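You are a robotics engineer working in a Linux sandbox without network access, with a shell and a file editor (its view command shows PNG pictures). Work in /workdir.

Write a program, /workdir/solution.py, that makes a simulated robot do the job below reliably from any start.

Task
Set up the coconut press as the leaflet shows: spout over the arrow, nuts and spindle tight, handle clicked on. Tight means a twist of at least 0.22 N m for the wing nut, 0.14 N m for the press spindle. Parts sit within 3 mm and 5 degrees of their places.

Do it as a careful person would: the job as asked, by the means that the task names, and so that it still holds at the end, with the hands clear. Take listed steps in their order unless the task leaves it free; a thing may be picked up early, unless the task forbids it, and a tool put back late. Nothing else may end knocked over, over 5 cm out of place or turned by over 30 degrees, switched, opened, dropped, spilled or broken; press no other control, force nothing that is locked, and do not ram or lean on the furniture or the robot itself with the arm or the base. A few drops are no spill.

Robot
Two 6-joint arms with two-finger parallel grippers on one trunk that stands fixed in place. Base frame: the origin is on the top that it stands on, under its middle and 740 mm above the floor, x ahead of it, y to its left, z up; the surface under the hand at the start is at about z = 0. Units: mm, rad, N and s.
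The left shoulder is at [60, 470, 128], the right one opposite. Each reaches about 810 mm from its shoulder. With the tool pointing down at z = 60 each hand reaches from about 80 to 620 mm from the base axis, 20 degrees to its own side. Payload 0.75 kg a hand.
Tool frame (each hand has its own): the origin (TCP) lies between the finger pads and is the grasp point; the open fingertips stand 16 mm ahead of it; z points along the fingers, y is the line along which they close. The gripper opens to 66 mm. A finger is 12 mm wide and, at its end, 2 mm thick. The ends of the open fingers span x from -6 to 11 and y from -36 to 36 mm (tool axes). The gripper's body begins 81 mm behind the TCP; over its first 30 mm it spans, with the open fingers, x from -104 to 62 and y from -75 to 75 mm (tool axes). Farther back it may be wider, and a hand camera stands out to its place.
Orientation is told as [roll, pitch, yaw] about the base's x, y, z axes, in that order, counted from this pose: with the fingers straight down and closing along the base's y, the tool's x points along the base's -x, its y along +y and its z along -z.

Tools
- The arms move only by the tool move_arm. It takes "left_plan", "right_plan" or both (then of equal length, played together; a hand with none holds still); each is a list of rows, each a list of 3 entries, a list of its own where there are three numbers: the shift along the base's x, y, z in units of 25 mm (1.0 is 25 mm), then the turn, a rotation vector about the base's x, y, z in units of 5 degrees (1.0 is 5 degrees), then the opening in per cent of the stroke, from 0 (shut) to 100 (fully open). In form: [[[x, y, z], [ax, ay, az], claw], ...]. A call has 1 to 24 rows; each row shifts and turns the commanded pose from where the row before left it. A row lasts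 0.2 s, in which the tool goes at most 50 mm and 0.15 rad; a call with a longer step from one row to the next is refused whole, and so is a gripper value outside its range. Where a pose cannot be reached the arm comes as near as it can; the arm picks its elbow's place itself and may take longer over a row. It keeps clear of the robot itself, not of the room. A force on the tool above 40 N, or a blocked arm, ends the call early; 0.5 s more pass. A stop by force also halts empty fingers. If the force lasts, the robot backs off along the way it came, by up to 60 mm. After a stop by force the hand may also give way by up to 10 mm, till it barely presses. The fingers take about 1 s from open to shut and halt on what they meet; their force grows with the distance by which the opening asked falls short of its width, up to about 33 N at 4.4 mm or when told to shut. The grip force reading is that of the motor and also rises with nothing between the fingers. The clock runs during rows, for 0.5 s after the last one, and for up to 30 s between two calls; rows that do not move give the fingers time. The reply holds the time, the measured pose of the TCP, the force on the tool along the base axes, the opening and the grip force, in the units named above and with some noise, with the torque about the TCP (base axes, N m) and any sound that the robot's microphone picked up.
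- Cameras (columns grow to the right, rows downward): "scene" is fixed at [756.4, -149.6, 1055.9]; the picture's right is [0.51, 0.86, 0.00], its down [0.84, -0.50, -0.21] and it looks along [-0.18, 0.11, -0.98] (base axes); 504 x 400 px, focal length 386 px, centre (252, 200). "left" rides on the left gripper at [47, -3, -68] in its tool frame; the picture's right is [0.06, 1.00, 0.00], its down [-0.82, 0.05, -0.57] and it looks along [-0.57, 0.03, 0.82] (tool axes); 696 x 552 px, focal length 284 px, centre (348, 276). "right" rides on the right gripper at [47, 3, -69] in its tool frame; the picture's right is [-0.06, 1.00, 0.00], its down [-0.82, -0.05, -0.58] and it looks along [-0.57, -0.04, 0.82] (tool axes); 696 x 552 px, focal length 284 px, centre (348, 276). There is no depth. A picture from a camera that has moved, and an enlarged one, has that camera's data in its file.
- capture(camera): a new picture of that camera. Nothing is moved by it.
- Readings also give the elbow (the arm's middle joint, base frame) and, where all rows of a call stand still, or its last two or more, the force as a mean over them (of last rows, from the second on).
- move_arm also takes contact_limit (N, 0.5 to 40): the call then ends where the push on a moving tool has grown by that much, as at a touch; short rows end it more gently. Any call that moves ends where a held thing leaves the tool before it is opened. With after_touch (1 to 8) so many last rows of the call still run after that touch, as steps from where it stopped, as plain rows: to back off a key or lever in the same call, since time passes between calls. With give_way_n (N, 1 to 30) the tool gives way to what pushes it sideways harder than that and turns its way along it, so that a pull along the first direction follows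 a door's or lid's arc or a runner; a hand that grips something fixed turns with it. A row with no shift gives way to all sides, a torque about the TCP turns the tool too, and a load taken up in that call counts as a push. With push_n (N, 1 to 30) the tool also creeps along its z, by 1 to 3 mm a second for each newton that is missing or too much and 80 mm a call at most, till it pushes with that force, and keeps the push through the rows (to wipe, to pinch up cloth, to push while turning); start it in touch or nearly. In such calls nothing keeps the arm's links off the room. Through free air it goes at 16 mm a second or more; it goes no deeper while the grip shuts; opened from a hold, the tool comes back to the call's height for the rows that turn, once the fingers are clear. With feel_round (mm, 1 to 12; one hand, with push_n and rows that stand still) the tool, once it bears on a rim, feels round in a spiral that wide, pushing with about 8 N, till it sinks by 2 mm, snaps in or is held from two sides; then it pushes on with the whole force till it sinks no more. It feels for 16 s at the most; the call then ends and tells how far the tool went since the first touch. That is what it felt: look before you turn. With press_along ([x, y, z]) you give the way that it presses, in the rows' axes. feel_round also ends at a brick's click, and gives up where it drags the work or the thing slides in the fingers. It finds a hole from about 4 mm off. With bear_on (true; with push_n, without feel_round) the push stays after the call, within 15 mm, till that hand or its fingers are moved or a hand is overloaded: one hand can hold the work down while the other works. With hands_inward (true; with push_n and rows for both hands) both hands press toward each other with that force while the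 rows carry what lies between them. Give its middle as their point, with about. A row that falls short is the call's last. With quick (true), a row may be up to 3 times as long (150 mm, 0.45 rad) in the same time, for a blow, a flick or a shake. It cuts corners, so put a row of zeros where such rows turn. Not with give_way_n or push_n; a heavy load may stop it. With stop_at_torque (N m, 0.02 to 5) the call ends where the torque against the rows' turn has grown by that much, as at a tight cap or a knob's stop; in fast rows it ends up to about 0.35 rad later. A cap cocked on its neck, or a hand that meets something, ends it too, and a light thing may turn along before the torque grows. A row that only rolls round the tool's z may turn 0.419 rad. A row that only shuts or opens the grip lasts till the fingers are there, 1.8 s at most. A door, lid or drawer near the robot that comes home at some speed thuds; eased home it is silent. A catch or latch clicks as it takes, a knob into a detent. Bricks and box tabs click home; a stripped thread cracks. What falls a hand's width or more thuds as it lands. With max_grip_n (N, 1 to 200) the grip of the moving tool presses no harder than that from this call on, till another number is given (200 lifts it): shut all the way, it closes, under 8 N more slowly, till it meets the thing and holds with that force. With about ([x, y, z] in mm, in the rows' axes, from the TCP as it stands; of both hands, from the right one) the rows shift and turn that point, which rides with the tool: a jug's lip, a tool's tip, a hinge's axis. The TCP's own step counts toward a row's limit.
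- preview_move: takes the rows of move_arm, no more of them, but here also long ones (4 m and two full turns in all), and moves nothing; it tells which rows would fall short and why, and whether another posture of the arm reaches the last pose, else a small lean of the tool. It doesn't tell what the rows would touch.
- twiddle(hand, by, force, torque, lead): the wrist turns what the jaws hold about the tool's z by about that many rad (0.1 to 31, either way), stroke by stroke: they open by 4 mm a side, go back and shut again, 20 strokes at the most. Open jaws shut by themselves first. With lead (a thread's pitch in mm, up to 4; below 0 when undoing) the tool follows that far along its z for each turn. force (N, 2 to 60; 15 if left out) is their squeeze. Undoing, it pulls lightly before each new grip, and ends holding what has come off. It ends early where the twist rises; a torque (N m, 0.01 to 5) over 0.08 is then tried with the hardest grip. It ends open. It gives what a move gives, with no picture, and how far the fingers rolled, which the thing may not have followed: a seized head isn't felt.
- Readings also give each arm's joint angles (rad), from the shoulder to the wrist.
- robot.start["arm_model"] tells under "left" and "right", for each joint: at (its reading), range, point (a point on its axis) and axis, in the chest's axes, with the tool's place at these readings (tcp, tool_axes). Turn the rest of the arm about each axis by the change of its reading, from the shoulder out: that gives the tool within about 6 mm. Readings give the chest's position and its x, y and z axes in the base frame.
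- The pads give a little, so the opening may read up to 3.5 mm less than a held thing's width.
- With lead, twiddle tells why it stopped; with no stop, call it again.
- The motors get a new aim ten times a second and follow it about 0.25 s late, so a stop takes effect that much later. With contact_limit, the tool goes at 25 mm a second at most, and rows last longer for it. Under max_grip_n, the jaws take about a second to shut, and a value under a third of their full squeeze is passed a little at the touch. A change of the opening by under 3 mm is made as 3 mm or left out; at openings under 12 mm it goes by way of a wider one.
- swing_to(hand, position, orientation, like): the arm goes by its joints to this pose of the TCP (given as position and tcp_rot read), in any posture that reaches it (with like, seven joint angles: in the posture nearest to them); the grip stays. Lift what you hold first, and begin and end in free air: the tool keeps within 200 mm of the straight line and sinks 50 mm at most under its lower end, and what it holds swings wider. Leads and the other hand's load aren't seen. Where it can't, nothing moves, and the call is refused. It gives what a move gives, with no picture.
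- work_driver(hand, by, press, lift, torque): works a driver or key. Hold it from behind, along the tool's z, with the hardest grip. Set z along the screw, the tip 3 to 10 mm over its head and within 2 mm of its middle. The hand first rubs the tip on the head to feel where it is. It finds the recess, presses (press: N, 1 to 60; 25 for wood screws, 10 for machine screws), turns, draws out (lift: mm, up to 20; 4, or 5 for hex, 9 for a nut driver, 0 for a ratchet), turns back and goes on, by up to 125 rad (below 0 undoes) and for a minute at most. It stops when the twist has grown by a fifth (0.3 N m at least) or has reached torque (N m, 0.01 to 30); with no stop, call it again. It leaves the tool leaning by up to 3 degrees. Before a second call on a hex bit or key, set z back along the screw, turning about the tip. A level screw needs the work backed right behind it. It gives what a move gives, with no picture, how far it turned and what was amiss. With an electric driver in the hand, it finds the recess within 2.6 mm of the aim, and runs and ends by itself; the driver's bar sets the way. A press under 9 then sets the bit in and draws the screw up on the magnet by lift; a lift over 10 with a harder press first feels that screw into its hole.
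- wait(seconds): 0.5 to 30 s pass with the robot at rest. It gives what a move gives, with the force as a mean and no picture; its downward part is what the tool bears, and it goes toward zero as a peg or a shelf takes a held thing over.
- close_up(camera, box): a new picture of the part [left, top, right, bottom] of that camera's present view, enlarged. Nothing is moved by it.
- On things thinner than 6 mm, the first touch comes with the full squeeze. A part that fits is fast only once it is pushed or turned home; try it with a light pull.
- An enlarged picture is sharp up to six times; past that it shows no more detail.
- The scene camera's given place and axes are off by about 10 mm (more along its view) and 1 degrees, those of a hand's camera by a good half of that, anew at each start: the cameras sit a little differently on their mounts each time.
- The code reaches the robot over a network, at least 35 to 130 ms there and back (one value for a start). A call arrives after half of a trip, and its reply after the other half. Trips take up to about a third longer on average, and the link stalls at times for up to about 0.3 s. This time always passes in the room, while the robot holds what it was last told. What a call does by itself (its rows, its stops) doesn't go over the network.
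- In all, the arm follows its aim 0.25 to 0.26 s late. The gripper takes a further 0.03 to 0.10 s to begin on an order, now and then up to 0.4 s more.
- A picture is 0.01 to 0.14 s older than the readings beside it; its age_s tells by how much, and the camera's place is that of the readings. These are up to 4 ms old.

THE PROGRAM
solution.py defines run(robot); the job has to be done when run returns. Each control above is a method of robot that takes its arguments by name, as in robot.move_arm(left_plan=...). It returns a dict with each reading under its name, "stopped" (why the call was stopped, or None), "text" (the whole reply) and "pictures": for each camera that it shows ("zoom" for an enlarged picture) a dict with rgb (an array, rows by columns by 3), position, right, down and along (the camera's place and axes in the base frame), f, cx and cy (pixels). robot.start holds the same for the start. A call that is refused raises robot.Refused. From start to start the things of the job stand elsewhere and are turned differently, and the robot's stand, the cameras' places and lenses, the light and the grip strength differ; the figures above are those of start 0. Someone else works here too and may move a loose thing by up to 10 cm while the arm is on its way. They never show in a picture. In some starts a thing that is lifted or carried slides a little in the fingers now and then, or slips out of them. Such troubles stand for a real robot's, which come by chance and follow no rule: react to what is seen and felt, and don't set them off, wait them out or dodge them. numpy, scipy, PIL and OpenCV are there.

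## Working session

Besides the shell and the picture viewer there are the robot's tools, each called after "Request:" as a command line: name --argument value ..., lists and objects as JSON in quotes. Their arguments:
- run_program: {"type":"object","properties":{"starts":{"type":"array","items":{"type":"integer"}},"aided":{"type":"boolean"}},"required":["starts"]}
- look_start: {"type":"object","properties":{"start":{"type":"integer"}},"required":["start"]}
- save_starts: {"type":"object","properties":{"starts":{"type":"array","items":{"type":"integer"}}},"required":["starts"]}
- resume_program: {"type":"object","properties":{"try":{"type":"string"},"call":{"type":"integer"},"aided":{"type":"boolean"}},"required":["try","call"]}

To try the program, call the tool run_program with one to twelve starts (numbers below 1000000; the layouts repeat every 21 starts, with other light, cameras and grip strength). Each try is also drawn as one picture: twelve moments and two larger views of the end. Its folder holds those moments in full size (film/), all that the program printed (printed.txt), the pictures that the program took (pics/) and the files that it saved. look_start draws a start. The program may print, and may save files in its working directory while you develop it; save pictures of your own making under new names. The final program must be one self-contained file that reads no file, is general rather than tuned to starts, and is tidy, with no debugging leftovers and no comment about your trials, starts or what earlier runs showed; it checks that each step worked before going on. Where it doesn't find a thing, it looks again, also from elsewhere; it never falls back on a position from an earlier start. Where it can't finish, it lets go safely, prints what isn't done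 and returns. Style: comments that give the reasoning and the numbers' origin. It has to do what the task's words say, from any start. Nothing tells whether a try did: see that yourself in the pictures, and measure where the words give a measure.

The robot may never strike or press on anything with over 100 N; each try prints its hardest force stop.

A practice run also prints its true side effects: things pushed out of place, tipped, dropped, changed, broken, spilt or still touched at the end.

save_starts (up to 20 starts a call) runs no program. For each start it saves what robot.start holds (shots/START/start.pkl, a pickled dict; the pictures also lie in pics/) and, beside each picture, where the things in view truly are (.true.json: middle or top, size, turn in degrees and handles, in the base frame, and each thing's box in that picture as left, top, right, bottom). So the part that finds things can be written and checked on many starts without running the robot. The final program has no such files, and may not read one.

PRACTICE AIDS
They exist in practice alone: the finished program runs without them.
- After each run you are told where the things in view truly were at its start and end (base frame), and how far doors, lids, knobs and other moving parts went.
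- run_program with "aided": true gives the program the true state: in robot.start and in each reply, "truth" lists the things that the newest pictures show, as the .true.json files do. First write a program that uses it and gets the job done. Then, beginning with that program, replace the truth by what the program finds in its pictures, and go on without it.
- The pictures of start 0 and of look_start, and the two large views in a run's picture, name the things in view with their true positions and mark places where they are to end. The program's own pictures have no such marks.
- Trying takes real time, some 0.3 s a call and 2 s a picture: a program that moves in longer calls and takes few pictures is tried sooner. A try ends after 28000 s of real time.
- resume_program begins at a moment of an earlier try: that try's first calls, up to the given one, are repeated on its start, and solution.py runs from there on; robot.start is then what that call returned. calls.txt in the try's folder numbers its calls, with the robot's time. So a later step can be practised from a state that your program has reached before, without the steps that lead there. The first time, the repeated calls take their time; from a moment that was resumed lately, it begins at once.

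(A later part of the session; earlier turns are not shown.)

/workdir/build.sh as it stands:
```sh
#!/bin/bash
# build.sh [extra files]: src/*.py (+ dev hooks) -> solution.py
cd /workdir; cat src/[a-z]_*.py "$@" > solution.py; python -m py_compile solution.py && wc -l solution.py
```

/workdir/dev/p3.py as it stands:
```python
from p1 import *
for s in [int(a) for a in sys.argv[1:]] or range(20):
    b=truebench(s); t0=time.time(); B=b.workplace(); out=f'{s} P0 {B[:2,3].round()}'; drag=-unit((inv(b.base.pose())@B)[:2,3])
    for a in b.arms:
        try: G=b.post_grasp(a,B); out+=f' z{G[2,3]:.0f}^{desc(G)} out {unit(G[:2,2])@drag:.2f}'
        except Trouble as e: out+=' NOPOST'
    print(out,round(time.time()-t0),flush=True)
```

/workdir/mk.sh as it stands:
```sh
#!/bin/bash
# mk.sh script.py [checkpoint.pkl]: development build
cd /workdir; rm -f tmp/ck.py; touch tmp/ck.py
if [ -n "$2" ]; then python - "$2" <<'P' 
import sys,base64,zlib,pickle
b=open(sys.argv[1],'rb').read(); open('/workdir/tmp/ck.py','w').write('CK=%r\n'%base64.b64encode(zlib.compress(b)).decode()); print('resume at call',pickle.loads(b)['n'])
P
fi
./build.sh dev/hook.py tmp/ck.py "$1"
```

```bash
cd /workdir; head -8 dev/s1.py; ls shots/0 shots/0/pics; sed -i '1i import json' dev/p1.py; cd dev; export OMP_NUM_THREADS=1 OPENBLAS_NUM_THREADS=1; (python p3.py 0 1 2 3 4 5 6 7 8 9 > ../tmp/b0.txt & python p3.py 10 11 12 13 14 15 16 17 18 19 > ../tmp/b1.txt; wait); cat ../tmp/b0.txt ../tmp/b1.txt
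```

```text
from off import *
NAMES=dict(base='coconut press base',leaflet='coconut press leaflet',board='press parts board',rack='press parts rack',pan='drip pan',basket='pierced basket',plate='pressing plate',bundle='grated coconut bundle',beam='cross beam',handle='red press handle',spindle='press spindle'); NAMES['wing nut']='wing nut'
OFF=dict(pan=(0,-14.5,13),leaflet=(0,96.5,133),base=(0,0,80),board=(0,0,5),rack=(0,0,14.5),basket=(0,0,35),plate=(0,0,18),bundle=(0,0,27.5),beam=(0,0,12),handle=(0,0,8),spindle=(0,0,44)); OFF['wing nut']=(0,0,11)
def err(thing,TT):
    c=apply(thing.pose(),OFF[thing.name]); l=TT.get(NAMES[thing.name])
    if not l: return None
    t=min(l,key=lambda t:norm(c-t['centre']))
    return np.r_[c-t['centre'],wrap(yaw_of(thing.pose())-t['yaw']*DEG,thing.period)/DEG if thing.period else 0,tilt_of(thing.pose())/DEG-t['tilt']]
shots/0:
pics
start.pkl

shots/0/pics:
000_left.json
000_left.png
000_left.true.json
000_right.json
000_right.png
000_right.true.json
000_scene.json
000_scene.png
000_scene.true.jsonTraceback (most recent call last):
  File "/workdir/dev/p3.py", line 3, in <module>
    b=truebench(s); t0=time.time(); B=b.workplace(); out=f'{s} P0 {B[:2,3].round()}'; drag=-unit((inv(b.base.pose())@B)[:2,3])
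                       ^^^^
NameError: name 'time' is not defined. Did you forget to import 'time'?
Traceback (most recent call last):
  File "/workdir/dev/p3.py", line 3, in <module>
    b=truebench(s); t0=time.time(); B=b.workplace(); out=f'{s} P0 {B[:2,3].round()}'; drag=-unit((inv(b.base.pose())@B)[:2,3])
                       ^^^^
NameError: name 'time' is not defined. Did you forget to import 'time'?
```

```bash
cd /workdir; sed -i '1s/.*/import sys,pickle,glob,json,time; sys.path.insert(0,"\/workdir")/' dev/off.py; echo "class R: pass" >> dev/off.py; cd dev; export OMP_NUM_THREADS=1 OPENBLAS_NUM_THREADS=1; (python p3.py 0 1 2 3 4 5 6 7 8 9 > ../tmp/b0.txt & python p3.py 10 11 12 13 14 15 16 17 18 19 > ../tmp/b1.txt; wait); cat ../tmp/b0.txt ../tmp/b1.txt
```

```text
0 P0 [362.  24.] z57^50/0 out -0.19 z47^50/0 out -0.07 2
1 P0 [354.  27.] z57^50/0 out -0.21 z57^50/0 out -0.05 2
2 P0 [348.  26.] z57^50/0 out 0.06 z47^50/0 out -0.06 2
3 P0 [386. -23.] z57^50/0 out -0.09 z47^50/0 out -0.18 2
4 P0 [362.  25.] z57^50/0 out -0.31 z78^60/0 out 0.05 2
5 P0 [363.  26.] z57^50/0 out -0.20 z58^60/0 out 0.20 2
6 P0 [369.  24.] z57^50/0 out -0.32 z47^50/0 out 0.06 2
7 P0 [361.  23.] z67^40/0 out -0.29 z47^50/0 out 0.29 2
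8 P0 [346.  26.] z67^50/0 out -0.16 z47^50/0 out -0.11 2
9 P0 [364.  26.] z57^50/0 out -0.36 z47^50/0 out 0.11 2
10 P0 [378.  23.] z47^50/0 out -0.33 z48^60/0 out 0.33 2
11 P0 [369.  24.] z57^50/0 out -0.32 z68^60/0 out 0.06 2
12 P0 [353.  24.] z57^50/0 out -0.13 z48^60/0 out 0.13 2
13 P0 [360.  26.] z57^50/0 out -0.51 z47^50/0 out 0.27 2
14 P0 [368.  23.] z67^40/0 out -0.38 z47^50/0 out 0.13 2
15 P0 [384.  25.] z67^40/0 out -0.27 z47^50/0 out 0.27 2
16 P0 [372.  27.] z57^50/0 out -0.38 z48^60/0 out 0.38 2
17 P0 [379.  26.] z67^50/0 out -0.22 z47^50/0 out 0.22 2
18 P0 [363.  26.] z57^50/0 out -0.28 z67^50/0 out 0.02 2
19 P0 [363.  27.] z57^50/0 out -0.40 z47^50/0 out 0.15 2
```

```bash
cd /workdir; ./mk.sh dev/r0.py
```

```text
2003 solution.py
```

Request:
run_program --starts '[4,6,7,8,9,10,11,13]' --aided true

```text
start 4: the program ran to its end; ended at 1034 s after 636 calls; force stops 0; side effects: none; picture: runs/034_start4/film.png
truly, at the start (base frame, mm): coconut press base middle [534.0, 71.0, 80.0], turned 87.0 degrees; drip pan middle [618.0, -213.0, 23.0], turned 85.0 degrees; pierced basket middle [443.0, -345.0, 45.0], turned 11.0 degrees; grated coconut bundle middle [464.0, -194.0, 38.0], turned 85.0 degrees; pressing plate middle [562.0, -313.0, 28.0], turned -23.0 degrees; cross beam middle [659.0, 327.0, 41.0], turned 88.0 degrees; wing nut middle [576.0, 265.0, 40.0], turned 88.0 degrees; wing nut middle [579.0, 340.0, 40.0], turned 88.0 degrees; press spindle middle [502.0, 413.0, 49.0], turned 88.0 degrees; red press handle middle [478.0, 304.0, 37.0], turned 88.0 degrees; coconut press leaflet middle [190.0, 70.0, 133.0], turned 83.0 degrees; press parts rack middle [560.0, 351.0, 15.0], turned 88.0 degrees; press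 parts board middle [543.0, -262.0, 5.0], turned 85.0 degrees
truly, at the end (base frame, mm): coconut press base middle [355.0, 28.0, 80.0], turned 85.0 degrees; drip pan middle [371.0, 26.0, 31.0], turned 84.0 degrees; pierced basket middle [355.0, 28.0, 57.0], turned 111.0 degrees; pressing plate middle [355.0, 27.0, 95.0], turned 2.0 degrees; cross beam middle [355.0, 28.0, 145.0], turned 85.0 degrees; wing nut middle [348.0, -44.0, 162.0], turned 14.0 degrees; wing nut middle [362.0, 100.0, 162.0], turned 18.0 degrees; press spindle middle [355.0, 28.0, 158.0], turned 51.0 degrees; red press handle middle [355.0, 28.0, 196.0], turned 142.0 degrees; press parts rack middle [560.0, 351.0, 15.0], turned 88.0 degrees; press parts board middle [543.0, -262.0, 5.0], turned 85.0 degrees
0 off 0.4 h 5.2 xy [-0.1 -0.8] TRUE rel [  0.   0. 164.] yaw -6.0 tilt 0
   [548] stroke False q5 0.78 lean 0 drag 0.11 gap 31.0 f [0.  0.7 3.8]
   [553] stroke False q5 0.77 lean 0 drag 0.03 gap 31.0 f [-4.3  6.3  0.4]
   [564] stroke False q5 0.77 lean 0 drag 0.02 gap 31.0 f [-3.4  5.7 -0.2]
   [567] stroke False q5 0.78 lean 0 drag 0.06 gap 31.0 f [-1.7  1.5  0.1]
   [569] SEATED spindle tilt 0.6 yaw 0.0 off 0.4 h 2.1 xy [-0.1 -0.9] TRUE rel [  0.   0. 161.] yaw -6.0 tilt 0
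   [571] stroke False q5 0.78 lean 1 drag 0.08 gap 31.0 f [-3.4  5.9  1.2]
   [574] stroke False q5 0.78 lean 0 drag 0.09 gap 31.0 f [ 0.1  0.2 -0.2]
   [577] stroke False q5 0.78 lean 1 drag 0.07 gap 31.0 f [ 1.4 -2.3  5.3]
   [580] stroke False q5 0.78 lean 1 drag 0.09 gap 31.0 f [-3.   3.6 -0.2]
   [582] SEATED spindle tilt 0.7 yaw 0.0 off 0.4 h -1.0 xy [ 0.2 -0.9] TRUE rel [  0.   0. 158.] yaw -10.0 tilt 0
   [585] STOPPED stopped in row 3 (left hand): the torque grew by the amount asked; the commanded pose is now the measured one
      creep -0.278 twist 0.29 gap 31.0
   [588] stroke True q5 -0.27 lean 1 drag 0.09 gap 31.0 f [ 3.7 -4.4  6.4]
   [590] SEATED spindle tilt 0.6 yaw 0.0 off 0.5 h -0.7 xy [-0.1 -0.9] TRUE rel [  0.   0. 158.] yaw -34.0 tilt 0
== 8spindle done at call 592, sim 967s real 1424s
[592] take handle left lean 20/0 at [480.5 302.1  29. ]
   gap 22.9 33.2
   [610] left sees spindle 0.34 n13 NO moved [ 0. -0. -0.] [-0.6 -0.5 -0.4] err [ 3.5 -1.3 -0.1] yaw 0.3 tilt 0.8/0
   [610] l tilt 0.1 yaw 0.6 off 1.0 h 28.4 xy [-0.2  1. ] f [ 3.8 -5.6  1.8]
   [613] left sees spindle 0.51 n18 moved [ 0.1 -0.1 -0. ] [-0.3 -0.1  0.1] err [ 3.5 -1.3 -0.1] yaw 0.3 tilt 0.7/0
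   [613] l tilt 0.3 yaw 0.2 off 0.8 h 19.0 xy [-0.1 -0.8] f [ 1.3 -3.5  0.2]
   [617] left sees spindle 0.54 n28 moved [ 0. -0. -0.] [-0.4  0.1 -0.1] err [ 3.5 -1.3 -0. ] yaw 0.2 tilt 0.7/0
   [617] l tilt 0.3 yaw 0.2 off 0.7 h 1.9 xy [ 0.6 -0.4] f [ 2.9 -5.6  1.1]
   [621] left sees spindle 0.52 n34 moved [-0. -0. -0.] [-0.2 -0.3  0.1] err [ 3.4 -1.3 -0. ] yaw 0.2 tilt 0.6/0
   [621] SEATED handle tilt 0.6 yaw 0.0 off 0.7 h 1.1 xy [ 0.7 -0.3] TRUE rel [  0.   0. 197.] yaw 56.0 tilt 0
   [625] left sees spindle 0.48 n29 NO moved [0.1 0.1 0. ] [0.7 0.2 0.3] err [ 3.3 -1.3 -0. ] yaw 0.2 tilt 0.6/0
   [625] SEATED handle tilt 0.8 yaw 0.1 off 0.7 h 0.8 xy [ 0.7 -0.4] TRUE rel [  0.   0. 197.] yaw 56.0 tilt 0
   [632] heard: snap
   [633] pressed 20 {}
== 9handle done at call 634, sim 1028s real 1503s
ALL DONE

start 6: the program ran to its end; ended at 956 s after 548 calls; force stops 0; side effects: none; picture: runs/034_start6/film.png
truly, at the start (base frame, mm): coconut press base middle [509.0, 63.0, 80.0], turned 87.0 degrees; drip pan middle [613.0, -209.0, 23.0], turned 16.0 degrees; pierced basket middle [399.0, -360.0, 42.0], turned -67.0 degrees; grated coconut bundle middle [445.0, -175.0, 38.0], turned 90.0 degrees; pressing plate middle [612.0, -352.0, 28.0], turned 146.0 degrees; cross beam middle [659.0, 319.0, 41.0], turned 90.0 degrees; wing nut middle [579.0, 254.0, 40.0], turned 90.0 degrees; wing nut middle [579.0, 329.0, 40.0], turned 90.0 degrees; press spindle middle [498.0, 398.0, 49.0], turned 90.0 degrees; red press handle middle [479.0, 288.0, 37.0], turned 90.0 degrees; coconut press leaflet middle [192.0, 21.0, 133.0], turned 89.0 degrees; press parts board middle [530.0, -235.0, 5.0], turned 90.0 degrees; press parts rack middle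 [559.0, 339.0, 15.0], turned 90.0 degrees
truly, at the end (base frame, mm): coconut press base middle [362.0, 32.0, 80.0], turned 90.0 degrees; drip pan middle [369.0, 44.0, 31.0], turned 149.0 degrees; pierced basket middle [362.0, 32.0, 57.0], turned -55.0 degrees; pressing plate middle [361.0, 32.0, 95.0], turned 115.0 degrees; cross beam middle [363.0, 32.0, 145.0], turned 90.0 degrees; wing nut middle [363.0, 104.0, 162.0], turned 45.0 degrees; wing nut middle [362.0, -40.0, 162.0], turned 7.0 degrees; press spindle middle [498.0, 398.0, 49.0], turned 90.0 degrees; red press handle middle [479.0, 288.0, 37.0], turned 90.0 degrees; coconut press leaflet middle [192.0, 21.0, 133.0], turned 89.0 degrees; press parts rack middle [559.0, 339.0, 15.0], turned 90.0 degrees; press parts board middle [530.0, -235.0, 5.0], turned 90.0 degrees
(left hand): the torque grew by the amount asked; the commanded pose is now the measured one
      creep 0.066 twist 0.29 gap 36.6
      creep 0.113 twist 0.30 gap 36.6
      creep 0.159 twist 0.30 gap 36.4
      creep 0.215 twist 0.13 gap 36.0
      creep 0.272 twist 0.18 gap 35.7
      creep 0.315 twist -0.11 gap 35.2
      creep 0.375 twist -0.00 gap 34.4
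   [476] STOPPED stopped in row 1 (left hand): the held thing left the tool; the commanded pose is now the measured one
      creep 0.426 twist -0.01 gap 29.2
   [478] stroke False q5 1.56 lean 1 drag 0.08 gap 28.9 f [-1.   0.9 -0.6]
Mishap: the fingers missed the wing nut.
[481] recover
   [494] left sees wing nut 0.45 n210 moved [ 0.1  0.3 18.4] [0.6 0.4 1.3] err [ 5.7 -4.8  0. ] yaw 84.7 tilt 0.5/0
   [494] SEATED wing nut tilt 0.5 yaw 0.0 off 0.1 h -0.2 xy [0.1 0. ] TRUE rel [  1.  72. 162.] yaw -45.0 tilt 0
Mishap: the fingers missed the wing nut.
[499] recover
   [511] left sees wing nut 0.42 n214 moved [-0.2  0.2  1.8] [ 0.4 -0.1  0.8] err [ 5.6 -4.8  0.2] yaw 85.9 tilt 0.6/0
   [511] SEATED wing nut tilt 0.7 yaw 0.0 off 0.2 h 0.3 xy [0. 0.] TRUE rel [  1.  72. 162.] yaw -45.0 tilt 0
Mishap: the fingers missed the wing nut.
[514] recover
   [527] left sees wing nut 0.44 n210 moved [ 0.   0.  16.9] [0.4 0.4 0.4] err [ 5.5 -5.   0.4] yaw 85.1 tilt 0.7/0
   [527] SEATED wing nut tilt 0.7 yaw 0.0 off 0.3 h 0.4 xy [-0.1  0.1] TRUE rel [  1.  72. 162.] yaw -45.0 tilt 0
Mishap: the fingers missed the wing nut.
[533] recover
   [546] left sees wing nut 0.44 n210 moved [ 0.   0.1 18. ] [ 0.3 -0.1  0.4] err [ 5.6 -5.   0.5] yaw 86.3 tilt 0.6/0
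   [546] SEATED wing nut tilt 0.6 yaw 0.0 off 0.2 h 0.2 xy [-0.1  0.1] TRUE rel [  1.  72. 162.] yaw -45.0 tilt 0
Mishap: the fingers missed the wing nut.
Traceback (most recent call last):
  File "solution.py", line 2000, in run
    try: script(job)
         ~~~~~~^^^^^
  File "solution.py", line 1991, in standard
    job.persist(job.mount,thing,seat); job.done=k+1; dump(job,f"{k+1}{thing.name.split()[-1]}")
    ~~~~~~~~~~~^^^^^^^^^^^^^^^^^^^^^^
  File "solution.py", line 1860, in persist
    raise last
  File "solution.py", line 1856, in persist
    return step(*arguments)
  File "solution.py", line 1828, in mount
    self.screw(thing, seat)
    ~~~~~~~~~~^^^^^^^^^^^^^
  File "solution.py", line 1772, in screw
    raise Trouble(f'the fingers missed the {thing.name}')
<run_path>.Trouble: the fingers missed the wing nut
== fail done at call 548, sim 956s real 1320s

start 7: the program ran to its end; ended at 1094 s after 663 calls; force stops 0; side effects: none; picture: runs/034_start7/film.png
truly, at the start (base frame, mm): coconut press base middle [535.0, 72.0, 80.0], turned 89.0 degrees; drip pan middle [628.0, -186.0, 23.0], turned 34.0 degrees; pierced basket middle [479.0, -275.0, 45.0], turned -79.0 degrees; grated coconut bundle middle [454.0, -183.0, 38.0], turned 90.0 degrees; pressing plate middle [588.0, -340.0, 28.0], turned 140.0 degrees; cross beam middle [636.0, 310.0, 41.0], turned 89.0 degrees; wing nut middle [555.0, 247.0, 40.0], turned 89.0 degrees; wing nut middle [557.0, 322.0, 40.0], turned 89.0 degrees; press spindle middle [478.0, 394.0, 49.0], turned 89.0 degrees; red press handle middle [456.0, 285.0, 37.0], turned 89.0 degrees; coconut press leaflet middle [182.0, 39.0, 133.0], turned 96.0 degrees; press parts board middle [540.0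, -243.0, 5.0], turned 90.0 degrees
truly, at the end (base frame, mm): coconut press base middle [354.0, 27.0, 80.0], turned 96.0 degrees; drip pan middle [369.0, 29.0, 31.0], turned 96.0 degrees; pierced basket middle [354.0, 27.0, 57.0], turned 4.0 degrees; grated coconut bundle middle [350.0, 27.0, 50.0], turned 95.0 degrees; pressing plate middle [353.0, 26.0, 95.0], turned 102.0 degrees; cross beam middle [355.0, 27.0, 145.0], turned 96.0 degrees; wing nut middle [362.0, -45.0, 162.0], turned 11.0 degrees; wing nut middle [346.0, 98.0, 162.0], turned 25.0 degrees; press spindle middle [355.0, 27.0, 158.0], turned -51.0 degrees; red press handle middle [355.0, 27.0, 196.0], turned 128.0 degrees; press parts rack middle [537.0, 333.0, 15.0], turned 89.0 degrees; press parts board middle [539.0, -243.0, 5.0], turned 90.0 degrees
 -0.9] TRUE rel [  1.   0. 161.] yaw -112.0 tilt 0
   [591] stroke False q5 0.77 lean 1 drag 0.09 gap 30.9 f [ 1.7 -3.3 -0.3]
   [595] stroke False q5 0.78 lean 1 drag 0.09 gap 30.9 f [-0.6  3.   0.1]
   [598] stroke False q5 0.78 lean 1 drag 0.11 gap 30.9 f [ 0.   2.4 -2. ]
   [602] stroke False q5 0.78 lean 1 drag 0.11 gap 30.9 f [-1.3  3.  -0.2]
   [604] SEATED spindle tilt 0.6 yaw 0.0 off 0.6 h -0.4 xy [-0.3 -1. ] TRUE rel [  1.   0. 158.] yaw -112.0 tilt 0
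   [607] STOPPED stopped in row 3 (left hand): the torque grew by the amount asked; the commanded pose is now the measured one
      creep -0.276 twist 0.24 gap 30.9
      creep -0.229 twist 0.23 gap 30.9
      creep -0.182 twist 0.29 gap 30.9
      creep -0.131 twist 0.31 gap 30.9
   [613] stroke True q5 -0.13 lean 1 drag 0.11 gap 30.9 f [ 2.9 -5.2  5.7]
   [615] SEATED spindle tilt 0.6 yaw 0.0 off 0.5 h -0.5 xy [-0.5 -0.8] TRUE rel [  1.   0. 158.] yaw -147.0 tilt 0
== 8spindle done at call 617, sim 1026s real 1528s
[617] take handle left lean 20/0 at [452.  283.7  29. ]
   gap 22.8 32.7
   [632] left sees spindle 0.48 n21 NO moved [0.1 0.  0. ] [-0.3 -0.7  0. ] err [-5.4  0.2  0.1] yaw 0.1 tilt 0.6/0
   [632] l tilt 0.3 yaw 0.1 off 2.0 h 29.0 xy [-2.1  0. ] f [ 3.8 -5.2  1.9]
   [635] left sees spindle 0.50 n29 moved [ 0.  0. -0.] [-0.3 -0.4 -0.5] err [-5.4  0.2  0. ] yaw 0.1 tilt 0.6/0
   [635] l tilt 0.1 yaw 0.1 off 0.9 h 21.4 xy [0.5 0.7] f [ 1.4 -1.8  0.7]
   [645] left sees spindle 0.52 n30 moved [ 0.   0.1 -0. ] [ 0.  -0.6 -1.1] err [-5.4  0.3 -0. ] yaw 0.1 tilt 0.6/0
   [645] l tilt 0.6 yaw 0.1 off 1.8 h 4.0 xy [-0.3  1.9] f [ 2.4 -4.2  0.6]
   [649] left sees spindle 0.52 n31 moved [ 0.   0.1 -0. ] [ 0.2 -0.1 -0.4] err [-5.6 -0.8 -0.1] yaw 0.1 tilt 0.5/0
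   [649] l tilt 0.4 yaw 0.1 off 0.9 h 3.6 xy [-0.4  0.8] f [-0.1 -1.  -1.7]
   [652] left sees handle 0.83 n199 moved [ 0.3 -0.3 -0.7] [ 2.  -1.2 -1.7] err [-4.7 -0.1  0.9] yaw 0.4 tilt 1.0/0
   [652] left sees spindle 0.53 n35 moved [ 0. -0.  0.] [-0.3 -0.   0.3] err [-5.6  0.1 -0.1] yaw 0.1 tilt 0.5/0
   [652] SEATED handle tilt 0.9 yaw -0.7 off 0.3 h 1.9 xy [-0.4  0.2] TRUE rel [  1.   0. 197.] yaw 32.0 tilt 0
   [656] left sees handle 0.75 n152 moved [-1.  -0.8 -0.3] [ 1.1 -0.2 -1.4] err [-4.6 -0.3 -0.1] yaw 0.1 tilt 0.1/0
   [656] SEATED handle tilt 0.6 yaw -1.0 off 0.4 h 0.9 xy [-0.2  0.4] TRUE rel [  1.   0. 197.] yaw 32.0 tilt 0
   [659] heard: snap
   [660] pressed 20 {}
== 9handle done at call 661, sim 1088s real 1617s
ALL DONE

start 8: the program ran to its end; ended at 1067 s after 665 calls; force stops 0; side effects: none; picture: runs/034_start8/film.png
truly, at the start (base frame, mm): coconut press base middle [500.0, 50.0, 80.0], turned 90.0 degrees; drip pan middle [649.0, -197.0, 23.0], turned 74.0 degrees; pierced basket middle [417.0, -351.0, 45.0], turned 168.0 degrees; grated coconut bundle middle [633.0, -21.0, 28.0], turned 126.0 degrees; pressing plate middle [579.0, -349.0, 28.0], turned -84.0 degrees; cross beam middle [641.0, 335.0, 41.0], turned 99.0 degrees; wing nut middle [572.0, 259.0, 40.0], turned 99.0 degrees; wing nut middle [560.0, 333.0, 40.0], turned 99.0 degrees; press spindle middle [470.0, 390.0, 49.0], turned 99.0 degrees; red press handle middle [467.0, 278.0, 37.0], turned 99.0 degrees; coconut press leaflet middle [173.0, 88.0, 133.0], turned 87.0 degrees; press parts board middle [532.0, -239.0, 5.0], turned 91.0 degrees; press parts rack middle [539.0, 340.0, 15.0], turned 99.0 degrees
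truly, at the end (base frame, mm): coconut press base middle [340.0, 26.0, 80.0], turned 87.0 degrees; drip pan middle [355.0, 25.0, 31.0], turned 87.0 degrees; pierced basket middle [340.0, 25.0, 57.0], turned -89.0 degrees; grated coconut bundle middle [338.0, 25.0, 50.0], turned 167.0 degrees; pressing plate middle [340.0, 24.0, 95.0], turned -57.0 degrees; cross beam middle [340.0, 26.0, 145.0], turned 87.0 degrees; wing nut middle [337.0, -46.0, 162.0], turned 16.0 degrees; wing nut middle [344.0, 98.0, 162.0], turned 28.0 degrees; press spindle middle [340.0, 26.0, 158.0], turned 138.0 degrees; red press handle middle [340.0, 26.0, 196.0], turned 137.0 degrees; press parts rack middle [539.0, 340.0, 15.0], turned 99.0 degrees; press parts board middle [532.0, -239.0, 5.0], turned 91.0 degrees
ATED spindle tilt 0.7 yaw 0.0 off 0.2 h 4.7 xy [ 0.3 -0.7] TRUE rel [  0.   0. 164.] yaw 77.0 tilt 0
   [573] stroke False q5 0.77 lean 1 drag 0.10 gap 31.2 f [ 1.1 -1.3  4.1]
   [578] stroke False q5 0.77 lean 1 drag 0.07 gap 31.2 f [-0.4  0.1  0.2]
   [582] stroke False q5 0.77 lean 1 drag 0.12 gap 31.2 f [-2.2  2.4  0.7]
   [590] stroke False q5 0.77 lean 1 drag 0.07 gap 30.8 f [-3.4  2.1 -0.9]
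   [592] SEATED spindle tilt 0.7 yaw 0.0 off 0.2 h 1.8 xy [ 0.  -0.7] TRUE rel [  0.   0. 161.] yaw 76.0 tilt 0
   [596] stroke False q5 0.77 lean 0 drag 0.12 gap 31.2 f [-1.   2.5 -0.5]
   [602] stroke False q5 0.77 lean 1 drag 0.04 gap 31.2 f [ 1.7 -1.7 -0.5]
   [605] stroke False q5 0.77 lean 1 drag 0.10 gap 31.2 f [ 1.5 -1.8 -0.1]
   [608] stroke False q5 0.77 lean 0 drag 0.10 gap 31.2 f [-1.1  2.8 -0.6]
   [610] SEATED spindle tilt 0.8 yaw 0.0 off 0.2 h -1.3 xy [ 0.4 -0.7] TRUE rel [  0.   0. 158.] yaw 82.0 tilt 0
   [612] STOPPED stopped in row 3 (left hand): the torque grew by the amount asked; the commanded pose is now the measured one
      creep -0.337 twist 0.24 gap 31.2
      creep -0.292 twist 0.29 gap 31.2
      creep -0.242 twist 0.34 gap 31.2
   [617] stroke True q5 -0.24 lean 0 drag 0.10 gap 31.2 f [ 3.  -5.5  2.8]
   [619] SEATED spindle tilt 0.9 yaw 0.0 off 0.4 h -1.0 xy [ 0.4 -0.9] TRUE rel [  0.   0. 158.] yaw 51.0 tilt 0
== 8spindle done at call 621, sim 1003s real 1480s
[621] take handle left lean 20/0 at [463.2 278.8  29. ]
   gap 22.8 33.1
   [636] left sees spindle 0.51 n21 moved [0.  0.1 0. ] [-0.2 -0.1 -0. ] err [-4.9  1.7 -0.4] yaw -0.4 tilt 0.9/0
   [636] l tilt 0.6 yaw 0.0 off 1.5 h 29.3 xy [-1.5 -0.5] f [ 2.9 -6.   1.4]
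   [639] left sees spindle 0.47 n21 NO moved [-0.  0. -0.] [ 0.  -0.  -0.1] err [-4.9  1.6 -0.4] yaw -0.4 tilt 0.9/0
   [639] l tilt 0.3 yaw -0.1 off 1.0 h 20.8 xy [0.8 0.6] f [ 2.  -2.3  0.1]
   [644] l tilt 0.2 yaw 0.0 off 0.2 h 2.1 xy [-0.2  0.2] f [ 1.  -3.5  3.2]
   [648] left sees spindle 0.51 n32 moved [ 0.1 -0.  -0. ] [ 0.1 -0.5 -0.2] err [-4.9  1.6 -0.4] yaw -0.5 tilt 0.9/0
   [648] SEATED handle tilt 0.8 yaw 0.4 off 0.5 h 1.7 xy [0.3 0.4] TRUE rel [  1.   1. 197.] yaw 51.0 tilt 0
   [652] left sees spindle 0.49 n27 NO moved [ 0.1 -0.1  0. ] [ 0.6 -0.2 -0. ] err [-4.9  1.5 -0.4] yaw -0.5 tilt 0.9/0
   [652] SEATED handle tilt 0.6 yaw 0.3 off 0.3 h 1.2 xy [0.  0.2] TRUE rel [  1.   1. 197.] yaw 51.0 tilt 0
   [661] heard: snap
   [662] pressed 20 {}
== 9handle done at call 663, sim 1061s real 1561s
ALL DONE

start 9: the program ran to its end; ended at 1107 s after 669 calls; force stops 0; side effects: none; picture: runs/034_start9/film.png
truly, at the start (base frame, mm): coconut press base middle [506.0, 76.0, 80.0], turned 88.0 degrees; drip pan middle [653.0, -348.0, 23.0], turned 16.0 degrees; pierced basket middle [518.0, -332.0, 45.0], turned -175.0 degrees; grated coconut bundle middle [563.0, -150.0, 38.0], turned 39.0 degrees; pressing plate middle [368.0, -304.0, 24.0], turned -102.0 degrees; cross beam middle [646.0, 321.0, 41.0], turned 93.0 degrees; wing nut middle [570.0, 251.0, 40.0], turned 93.0 degrees; wing nut middle [566.0, 326.0, 40.0], turned 93.0 degrees; press spindle middle [482.0, 392.0, 49.0], turned 93.0 degrees; red press handle middle [468.0, 281.0, 37.0], turned 93.0 degrees; coconut press leaflet middle [186.0, 83.0, 133.0], turned 91.0 degrees; press parts rack middle [545.0, 335.0, 15.0], turned 93.0 degrees; press parts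 board middle [537.0, -251.0, 5.0], turned 88.0 degrees
truly, at the end (base frame, mm): coconut press base middle [355.0, 29.0, 80.0], turned 92.0 degrees; drip pan middle [369.0, 31.0, 31.0], turned 93.0 degrees; pierced basket middle [353.0, 29.0, 57.0], turned -94.0 degrees; grated coconut bundle middle [354.0, 27.0, 50.0], turned 71.0 degrees; pressing plate middle [353.0, 28.0, 95.0], turned -56.0 degrees; cross beam middle [355.0, 30.0, 145.0], turned 93.0 degrees; wing nut middle [358.0, -43.0, 162.0], turned 22.0 degrees; wing nut middle [352.0, 101.0, 162.0], turned 20.0 degrees; press spindle middle [355.0, 30.0, 158.0], turned 40.0 degrees; red press handle middle [355.0, 30.0, 196.0], turned 130.0 degrees; press parts rack middle [545.0, 335.0, 15.0], turned 93.0 degrees; press parts board middle [537.0, -251.0, 5.0], turned 88.0 degrees
.0 f [-2.5  3.3 -0.2]
   [583] stroke False q5 0.78 lean 1 drag 0.10 gap 31.0 f [-0.9  1.1  0.6]
   [586] stroke False q5 0.77 lean 1 drag 0.05 gap 31.0 f [-4.1  6.  -1. ]
   [591] stroke False q5 0.77 lean 2 drag 0.07 gap 31.0 f [-2.4  3.8  0. ]
   [593] SEATED spindle tilt 0.5 yaw 0.0 off 0.5 h 2.7 xy [-0.  -0.9] TRUE rel [  0.   1. 161.] yaw -20.0 tilt 0
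   [600] stroke False q5 0.77 lean 1 drag 0.11 gap 31.0 f [ 0.6 -3.7  2. ]
   [604] stroke False q5 0.77 lean 1 drag 0.08 gap 31.0 f [-1.4  2.9 -1. ]
   [608] stroke False q5 0.78 lean 1 drag 0.08 gap 31.0 f [-3.5  4.1 -2.5]
   [615] stroke False q5 0.77 lean 1 drag 0.06 gap 31.0 f [-1.4  3.9 -1.3]
   [617] SEATED spindle tilt 0.5 yaw 0.0 off 0.6 h -0.3 xy [-0.2 -0.9] TRUE rel [  0.   1. 158.] yaw -14.0 tilt 0
   [620] STOPPED stopped in row 3 (left hand): the torque grew by the amount asked; the commanded pose is now the measured one
      creep -0.279 twist 0.22 gap 31.0
      creep -0.227 twist 0.25 gap 31.0
      creep -0.174 twist 0.28 gap 31.0
      creep -0.131 twist 0.29 gap 31.0
   [626] stroke True q5 -0.13 lean 1 drag 0.06 gap 31.0 f [-2.6  3.3  0.2]
   [628] SEATED spindle tilt 0.5 yaw 0.0 off 0.6 h -0.5 xy [-0.5 -0.8] TRUE rel [  0.   1. 158.] yaw -52.0 tilt 0
== 8spindle done at call 630, sim 1045s real 1585s
[630] take handle left lean 20/0 at [466.8 279.4  29. ]
   gap 22.8 33.1
   [645] left sees spindle 0.51 n23 moved [ 0. -0. -0.] [-0.6  0.1 -0.3] err [-2.3 -0.4  0.2] yaw -0.4 tilt 0.6/0
   [645] l tilt 0.3 yaw 0.5 off 2.4 h 28.4 xy [0.9 2.2] f [ 3.6 -5.2  2.2]
   [651] left sees spindle 0.53 n28 moved [ 0.1 -0.  -0. ] [-0.3 -0.2 -0.1] err [-2.5 -0.4  0.2] yaw -0.4 tilt 0.5/0
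   [651] l tilt 0.1 yaw -0.1 off 1.1 h 20.6 xy [ 1.1 -0. ] f [-0.2 -0.9  0.2]
   [655] l tilt 0.1 yaw 0.0 off 0.9 h 2.8 xy [ 0.8 -0.3] f [ 3.7 -5.   1. ]
   [659] left sees handle 0.83 n209 moved [ 0.8 -0.3  0.3] [ 1.2  0.5 -4.2] err [-1.9 -0.5  0.4] yaw -0.1 tilt 0.7/0
   [659] left sees spindle 0.52 n37 moved [ 0. -0.  0.] [-0.3 -0.   0.2] err [-2.6 -0.5  0.2] yaw -0.4 tilt 0.5/0
   [659] SEATED handle tilt 0.7 yaw 0.4 off 0.9 h 1.3 xy [ 0.9 -0. ] TRUE rel [  0.   0. 197.] yaw 38.0 tilt 0
   [663] left sees spindle 0.53 n27 moved [ 0.1  0.  -0. ] [0.7 0.5 0.2] err [-2.5 -0.5  0.2] yaw -0.4 tilt 0.5/0
   [663] SEATED handle tilt 0.9 yaw 0.1 off 0.5 h 0.8 xy [ 0.6 -0.3] TRUE rel [  0.   0. 197.] yaw 38.0 tilt 0
   [665] heard: snap
   [666] pressed 20 {}
== 9handle done at call 667, sim 1101s real 1661s
ALL DONE

start 10: the program ran to its end; ended at 205 s after 94 calls; force stops 0; side effects: none; picture: runs/034_start10/film.png
truly, at the start (base frame, mm): coconut press base middle [524.0, 72.0, 80.0], turned 104.0 degrees; drip pan middle [613.0, -196.0, 23.0], turned -92.0 degrees; pierced basket middle [363.0, -362.0, 40.0], turned -90.0 degrees; grated coconut bundle middle [498.0, -329.0, 38.0], turned -78.0 degrees; pressing plate middle [622.0, -323.0, 28.0], turned 4.0 degrees; cross beam middle [654.0, 337.0, 41.0], turned 92.0 degrees; wing nut middle [577.0, 270.0, 40.0], turned 92.0 degrees; wing nut middle [574.0, 344.0, 40.0], turned 92.0 degrees; press spindle middle [491.0, 412.0, 49.0], turned 92.0 degrees; red press handle middle [475.0, 301.0, 37.0], turned 92.0 degrees; coconut press leaflet middle [196.0, 71.0, 133.0], turned 96.0 degrees; press parts board middle [530.0, -235.0, 5.0], turned 90.0 degrees
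truly, at the end (base frame, mm): coconut press base middle [374.0, 32.0, 80.0], turned 95.0 degrees; drip pan middle [613.0, -196.0, 23.0], turned -92.0 degrees; pierced basket middle [363.0, -362.0, 40.0], turned -90.0 degrees; grated coconut bundle middle [498.0, -329.0, 38.0], turned -78.0 degrees; pressing plate middle [622.0, -323.0, 28.0], turned 4.0 degrees; cross beam middle [654.0, 337.0, 41.0], turned 92.0 degrees; wing nut middle [577.0, 270.0, 40.0], turned 92.0 degrees; wing nut middle [574.0, 344.0, 40.0], turned 92.0 degrees; press spindle middle [491.0, 412.0, 49.0], turned 92.0 degrees; red press handle middle [475.0, 301.0, 37.0], turned 92.0 degrees; press parts rack middle [553.0, 354.0, 15.0], turned 92.0 degrees; press parts board middle [530.0, -235.0, 5.0], turned 90.0 degrees
   [11] left sees base 0.80 n325 moved [2.1 0.6 0. ] [16.8  9.4 -3.3] err [ 3.2 -6.3 -0. ] yaw -0.1 tilt 0.0/0
   [27] right sees base 0.69 n274 moved [ 1.4 -0.9 -0.1] [8.8 6.5 2. ] err [ 3.6 -4.5 -0. ] yaw -0.3 tilt 0.0/0
   [32] right sees base 0.72 n294 moved [-0.2  0.5 -0.9] [-5.1 -5.1  0.4] err [ 4.  -2.9 -0. ] yaw -0.4 tilt 0.0/0
   [37] right sees base 0.74 n324 moved [ 0.2 -0.3  0.3] [ 0.9  1.4 -0.5] err [ 4.1 -3.3 -0. ] yaw -0.4 tilt 0.0/0
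[40] fetch_base
   [73] left sees base 0.69 n449 moved [ 0.1  0.1 -1.7] [ 6.2 -1.2  0.1] err [ 3. -5.  0.] yaw -0.5 tilt 0.0/0
   base at [377.   27.1   0. ]  err [ 3.  -4.9  0. ] yaw -0.5 tilt 0.0/0
arrow 0.0
== 0prep done at call 81, sim 180s real 204s
[81] take pan right lean 0/0 at [ 630.  -201.4   10. ]
Mishap: the right arm finds no free way.
[82] recover
[84] take pan right lean 0/0 at [ 630.  -201.4   10. ]
Mishap: the right arm finds no free way.
[85] recover
[87] take pan right lean 0/0 at [ 630.  -201.4   10. ]
Mishap: the right arm finds no free way.
[88] recover
[90] take pan right lean 0/0 at [ 630.  -201.4   10. ]
Mishap: the right arm finds no free way.
[91] recover
[93] take pan right lean 0/0 at [ 630.  -201.4   10. ]
Mishap: the right arm finds no free way.
Traceback (most recent call last):
  File "solution.py", line 2000, in run
    try: script(job)
         ~~~~~~^^^^^
  File "solution.py", line 1991, in standard
    job.persist(job.mount,thing,seat); job.done=k+1; dump(job,f"{k+1}{thing.name.split()[-1]}")
    ~~~~~~~~~~~^^^^^^^^^^^^^^^^^^^^^^
  File "solution.py", line 1860, in persist
    raise last
  File "solution.py", line 1856, in persist
    return step(*arguments)
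  File "solution.py", line 1821, in mount
    arm = self.bring(thing, seat)
  File "solution.py", line 1591, in bring
    self.take(thing, arm, grasp)
    ~~~~~~~~~^^^^^^^^^^^^^^^^^^^
  File "solution.py", line 1958, in g
    r=f(self,*a,**k)
  File "solution.py", line 1448, in take
    self.travel(arm, thing.pose() @ grasp @ shift(z=-55))
    ~~~~~~~~~~~^^^^^^^^^^^^^^^^^^^^^^^^^^^^^^^^^^^^^^^^^^
  File "solution.py", line 1281, in travel
    for leg in Room(self, arm).route(goal):
               ~~~~~~~~~~~~~~~~~~~~~^^^^^^
  File "solution.py", line 1131, in route
    raise Trouble(f'the {arm.side} arm finds no free way')
<run_path>.Trouble: the right arm finds no free way
== fail done at call 94, sim 205s real 237s

start 11: the program ran to its end; ended at 1339 s after 840 calls; force stops 0; side effects: none; picture: runs/034_start11/film.png
truly, at the start (base frame, mm): coconut press base middle [505.0, 75.0, 80.0], turned 92.0 degrees; drip pan middle [591.0, -173.0, 23.0], turned -99.0 degrees; pierced basket middle [409.0, -368.0, 43.0], turned -63.0 degrees; grated coconut bundle middle [640.0, 36.0, 28.0], turned 32.0 degrees; pressing plate middle [597.0, -340.0, 28.0], turned -153.0 degrees; cross beam middle [640.0, 310.0, 41.0], turned 88.0 degrees; wing nut middle [558.0, 248.0, 40.0], turned 88.0 degrees; wing nut middle [561.0, 323.0, 40.0], turned 88.0 degrees; press spindle middle [484.0, 396.0, 49.0], turned 88.0 degrees; red press handle middle [459.0, 287.0, 37.0], turned 88.0 degrees; coconut press leaflet middle [193.0, 74.0, 133.0], turned 89.0 degrees; press parts board middle [530.0, -235.0, 5.0], turned 90.0 degrees
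truly, at the end (base frame, mm): coconut press base middle [365.0, 25.0, 80.0], turned 89.0 degrees; drip pan middle [379.0, 26.0, 31.0], turned 89.0 degrees; pierced basket middle [364.0, 25.0, 57.0], turned 126.0 degrees; grated coconut bundle middle [363.0, 27.0, 50.0], turned -32.0 degrees; pressing plate middle [364.0, 25.0, 95.0], turned -108.0 degrees; cross beam middle [365.0, 24.0, 145.0], turned 89.0 degrees; wing nut middle [366.0, 97.0, 162.0], turned 35.0 degrees; wing nut middle [363.0, -47.0, 162.0], turned 12.0 degrees; press spindle middle [365.0, 24.0, 158.0], turned 44.0 degrees; red press handle middle [365.0, 24.0, 196.0], turned 134.0 degrees; press parts rack middle [541.0, 335.0, 15.0], turned 88.0 degrees; press parts board middle [530.0, -235.0, 5.0], turned 90.0 degrees
lt 0
   [755] stroke False q5 0.78 lean 1 drag 0.07 gap 30.9 f [-3.6  5.6 -7. ]
   [759] stroke False q5 0.77 lean 1 drag 0.13 gap 30.9 f [ 4.1 -5.6  0.5]
   [764] stroke False q5 0.78 lean 1 drag 0.07 gap 30.9 f [-0.2  0.3 -3.1]
   [767] stroke False q5 0.78 lean 1 drag 0.08 gap 30.9 f [-0.7  0.1 -4.3]
   [769] left sees base 0.49 n125 NO moved [ 0.1 -0.1  0.2] [0.5 0.5 0.4] err [ 5.5 -0.4 -0. ] yaw 0.1 tilt 0.0/0
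   [769] SEATED spindle tilt 0.8 yaw 0.0 off 0.4 h -0.4 xy [-0.8  0.6] TRUE rel [  0.  -1. 158.] yaw -14.0 tilt 0
   [773] STOPPED stopped in row 3 (left hand): the torque grew by the amount asked; the commanded pose is now the measured one
      creep -0.444 twist 0.20 gap 30.9
      creep -0.401 twist 0.26 gap 30.9
      creep -0.348 twist 0.29 gap 30.9
      creep -0.301 twist 0.27 gap 30.9
      creep -0.249 twist 0.29 gap 30.9
      creep -0.200 twist 0.29 gap 30.9
      creep -0.157 twist 0.38 gap 30.9
   [782] stroke True q5 -0.16 lean 0 drag 0.08 gap 30.9 f [  2.8  -2.9 -10.2]
   [784] SEATED spindle tilt 0.6 yaw 0.0 off 0.4 h -0.5 xy [-0.4  0.7] TRUE rel [  0.  -1. 158.] yaw -45.0 tilt 0
== 8spindle done at call 786, sim 1245s real 1799s
[786] take handle left lean 20/0 at [465.  286.6  29. ]
   gap 22.8 33.4
   [803] left sees spindle 0.47 n20 NO moved [-0.1  0.  -0. ] [-0.2 -0.3 -0.3] err [ 5.5  0.3 -0.1] yaw 0.1 tilt 0.5/0
   [803] l tilt 0.4 yaw 0.2 off 1.3 h 29.7 xy [-0.   1.3] f [ 4.1 -5.1  2.3]
   [806] left sees spindle 0.51 n22 moved [-0.1  0.  -0. ] [ 0.2 -0.1 -0.4] err [ 5.5  0.3 -0.1] yaw 0.1 tilt 0.5/0
   [806] l tilt 0.2 yaw -0.1 off 0.5 h 19.4 xy [0.4 0. ] f [ 1.7 -3.6  2. ]
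   [817] left sees spindle 0.48 n22 NO moved [-0.1 -0.  -0. ] [-0.1 -0.1 -0.2] err [ 5.5  0.3 -0.1] yaw 0.1 tilt 0.5/0
   [817] l tilt 0.5 yaw 0.1 off 0.4 h 20.1 xy [ 0.2 -0.4] f [-1.7  2.8 -3.5]
   [821] pressed 4 {'feel_round': 3}
   [822] left sees spindle 0.54 n24 moved [ 0.  0. -0.] [ 0.5  0.  -0.3] err [ 5.5  0.3 -0.1] yaw 0.1 tilt 0.5/0
   [822] l tilt 0.7 yaw 0.1 off 0.8 h 2.0 xy [-0.8  0.1] f [-1.6  2.7  1.4]
   [825] SEATED handle tilt 0.5 yaw 0.4 off 0.9 h 1.8 xy [-0.9 -0.4] TRUE rel [  0.  -1. 197.] yaw 45.0 tilt 0
   [830] left sees spindle 0.54 n29 moved [ 0.1  0.1 -0. ] [-0.   0.3  0.1] err [ 5.6  0.3 -0.1] yaw 0.1 tilt 0.5/0
   [830] SEATED handle tilt 0.6 yaw 0.4 off 0.9 h 1.0 xy [-0.8 -0.3] TRUE rel [  0.  -1. 197.] yaw 45.0 tilt 0
   [836] heard: snap
   [837] pressed 20 {}
== 9handle done at call 838, sim 1333s real 1929s
ALL DONE

start 13: the program ran to its end; ended at 1206 s after 698 calls; force stops 0; side effects: none; picture: runs/034_start13/film.png
truly, at the start (base frame, mm): coconut press base middle [511.0, 76.0, 80.0], turned 93.0 degrees; drip pan middle [635.0, -149.0, 23.0], turned -87.0 degrees; pierced basket middle [367.0, -299.0, 41.0], turned 63.0 degrees; grated coconut bundle middle [462.0, -194.0, 38.0], turned 88.0 degrees; pressing plate middle [569.0, -347.0, 28.0], turned -14.0 degrees; cross beam middle [659.0, 330.0, 41.0], turned 88.0 degrees; wing nut middle [577.0, 267.0, 40.0], turned 88.0 degrees; wing nut middle [580.0, 342.0, 40.0], turned 88.0 degrees; press spindle middle [502.0, 414.0, 49.0], turned 88.0 degrees; red press handle middle [479.0, 305.0, 37.0], turned 88.0 degrees; coconut press leaflet middle [182.0, 47.0, 133.0], turned 94.0 degrees; press parts rack middle [560.0, 353.0, 15.0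], turned 88.0 degrees
truly, at the end (base frame, mm): coconut press base middle [356.0, 35.0, 80.0], turned 92.0 degrees; drip pan middle [370.0, 36.0, 31.0], turned 92.0 degrees; pierced basket middle [357.0, 35.0, 57.0], turned 4.0 degrees; pressing plate middle [356.0, 35.0, 95.0], turned -59.0 degrees; cross beam middle [355.0, 36.0, 145.0], turned 92.0 degrees; wing nut middle [354.0, 107.0, 162.0], turned 19.0 degrees; wing nut middle [358.0, -37.0, 162.0], turned -132.0 degrees; press spindle middle [355.0, 36.0, 158.0], turned 38.0 degrees; red press handle middle [355.0, 36.0, 196.0], turned 129.0 degrees; press parts rack middle [560.0, 353.0, 15.0], turned 88.0 degrees; press parts board middle [545.0, -257.0, 5.0], turned 88.0 degrees
 off 0.3 h 5.2 xy [0.2 0.5] TRUE rel [ -1.   1. 164.] yaw -19.0 tilt 0
   [596] stroke False q5 0.78 lean 1 drag 0.10 gap 31.0 f [-0.5  1.7  1. ]
   [604] stroke False q5 0.78 lean 0 drag 0.08 gap 31.0 f [ 1.2 -1.8 -0.1]
   [609] stroke False q5 0.78 lean 0 drag 0.07 gap 31.0 f [ 0.5 -1.4  0.1]
   [615] stroke False q5 0.77 lean 0 drag 0.06 gap 31.0 f [-1.5  2.6 -1.2]
   [617] SEATED spindle tilt 0.3 yaw 0.0 off 0.3 h 2.2 xy [-0.1  0.5] TRUE rel [ -1.   1. 161.] yaw -21.0 tilt 0
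   [621] stroke False q5 0.78 lean 1 drag 0.06 gap 31.0 f [ 0.5 -2.  -0.6]
   [626] stroke False q5 0.78 lean 1 drag 0.04 gap 31.0 f [ 1.2 -0.7  0.1]
   [633] stroke False q5 0.78 lean 1 drag 0.07 gap 31.0 f [ 3.6 -4.8  2. ]
   [636] stroke False q5 0.77 lean 1 drag 0.07 gap 31.0 f [ 4.9 -5.8  3.8]
   [638] SEATED spindle tilt 0.2 yaw 0.0 off 0.3 h -0.7 xy [0.  0.4] TRUE rel [ -1.   1. 158.] yaw -17.0 tilt 0
   [645] STOPPED stopped in row 3 (left hand): the torque grew by the amount asked; the commanded pose is now the measured one
      creep -0.272 twist 0.17 gap 31.0
      creep -0.226 twist 0.23 gap 31.0
      creep -0.174 twist 0.26 gap 31.0
      creep -0.128 twist 0.30 gap 31.0
   [651] stroke True q5 -0.12 lean 0 drag 0.07 gap 31.0 f [0.  0.6 0.5]
   [653] SEATED spindle tilt 0.3 yaw 0.0 off 0.2 h -1.2 xy [0.1 0.4] TRUE rel [ -1.   1. 158.] yaw -54.0 tilt 0
== 8spindle done at call 655, sim 1136s real 1633s
[655] take handle left lean 10/0 at [478.7 293.2  29. ]
   [660] left sees handle 0.87 n219 moved [0.1 0.  0.6] [ 3.2  0.4 -0.4] err [-0.5 -8.8 -0.2] yaw -0.3 tilt 0.0/0
   gap 22.7 33.4
   [672] left sees spindle 0.45 n18 NO moved [ 0. -0. -0.] [-0.1  0.2 -0. ] err [-2.4 -7.2 -0.7] yaw -0.3 tilt 0.4/0
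   [672] l tilt 0.5 yaw -0.2 off 1.1 h 29.2 xy [0.7 0.9] f [ 4.3 -7.2  2.6]
   [675] left sees spindle 0.52 n22 moved [ 0.1 -0.1 -0. ] [-0.6  0.1 -0. ] err [-2.5 -7.2 -0.6] yaw -0.3 tilt 0.3/0
   [675] l tilt 0.3 yaw 0.1 off 1.2 h 20.1 xy [1.  0.7] f [ 3.2 -3.7  1.7]
   [682] left sees spindle 0.46 n18 NO moved [-0.1 -0.   0. ] [0.8 0.5 0. ] err [-2.5 -7.2 -0.6] yaw -0.3 tilt 0.3/0
   [682] l tilt 0.0 yaw 0.0 off 0.5 h 1.6 xy [0.4 0.3] f [ 4.2 -7.   3.1]
   [686] SEATED handle tilt 0.8 yaw 0.1 off 0.5 h 1.8 xy [-0.2  0.5] TRUE rel [  0.   1. 197.] yaw 37.0 tilt 0
   [691] SEATED handle tilt 0.6 yaw 0.2 off 0.3 h 1.1 xy [0.1 0.2] TRUE rel [  0.   1. 197.] yaw 37.0 tilt 0
   [694] heard: snap
   [695] pressed 20 {}
== 9handle done at call 696, sim 1200s real 1715s
ALL DONE
```

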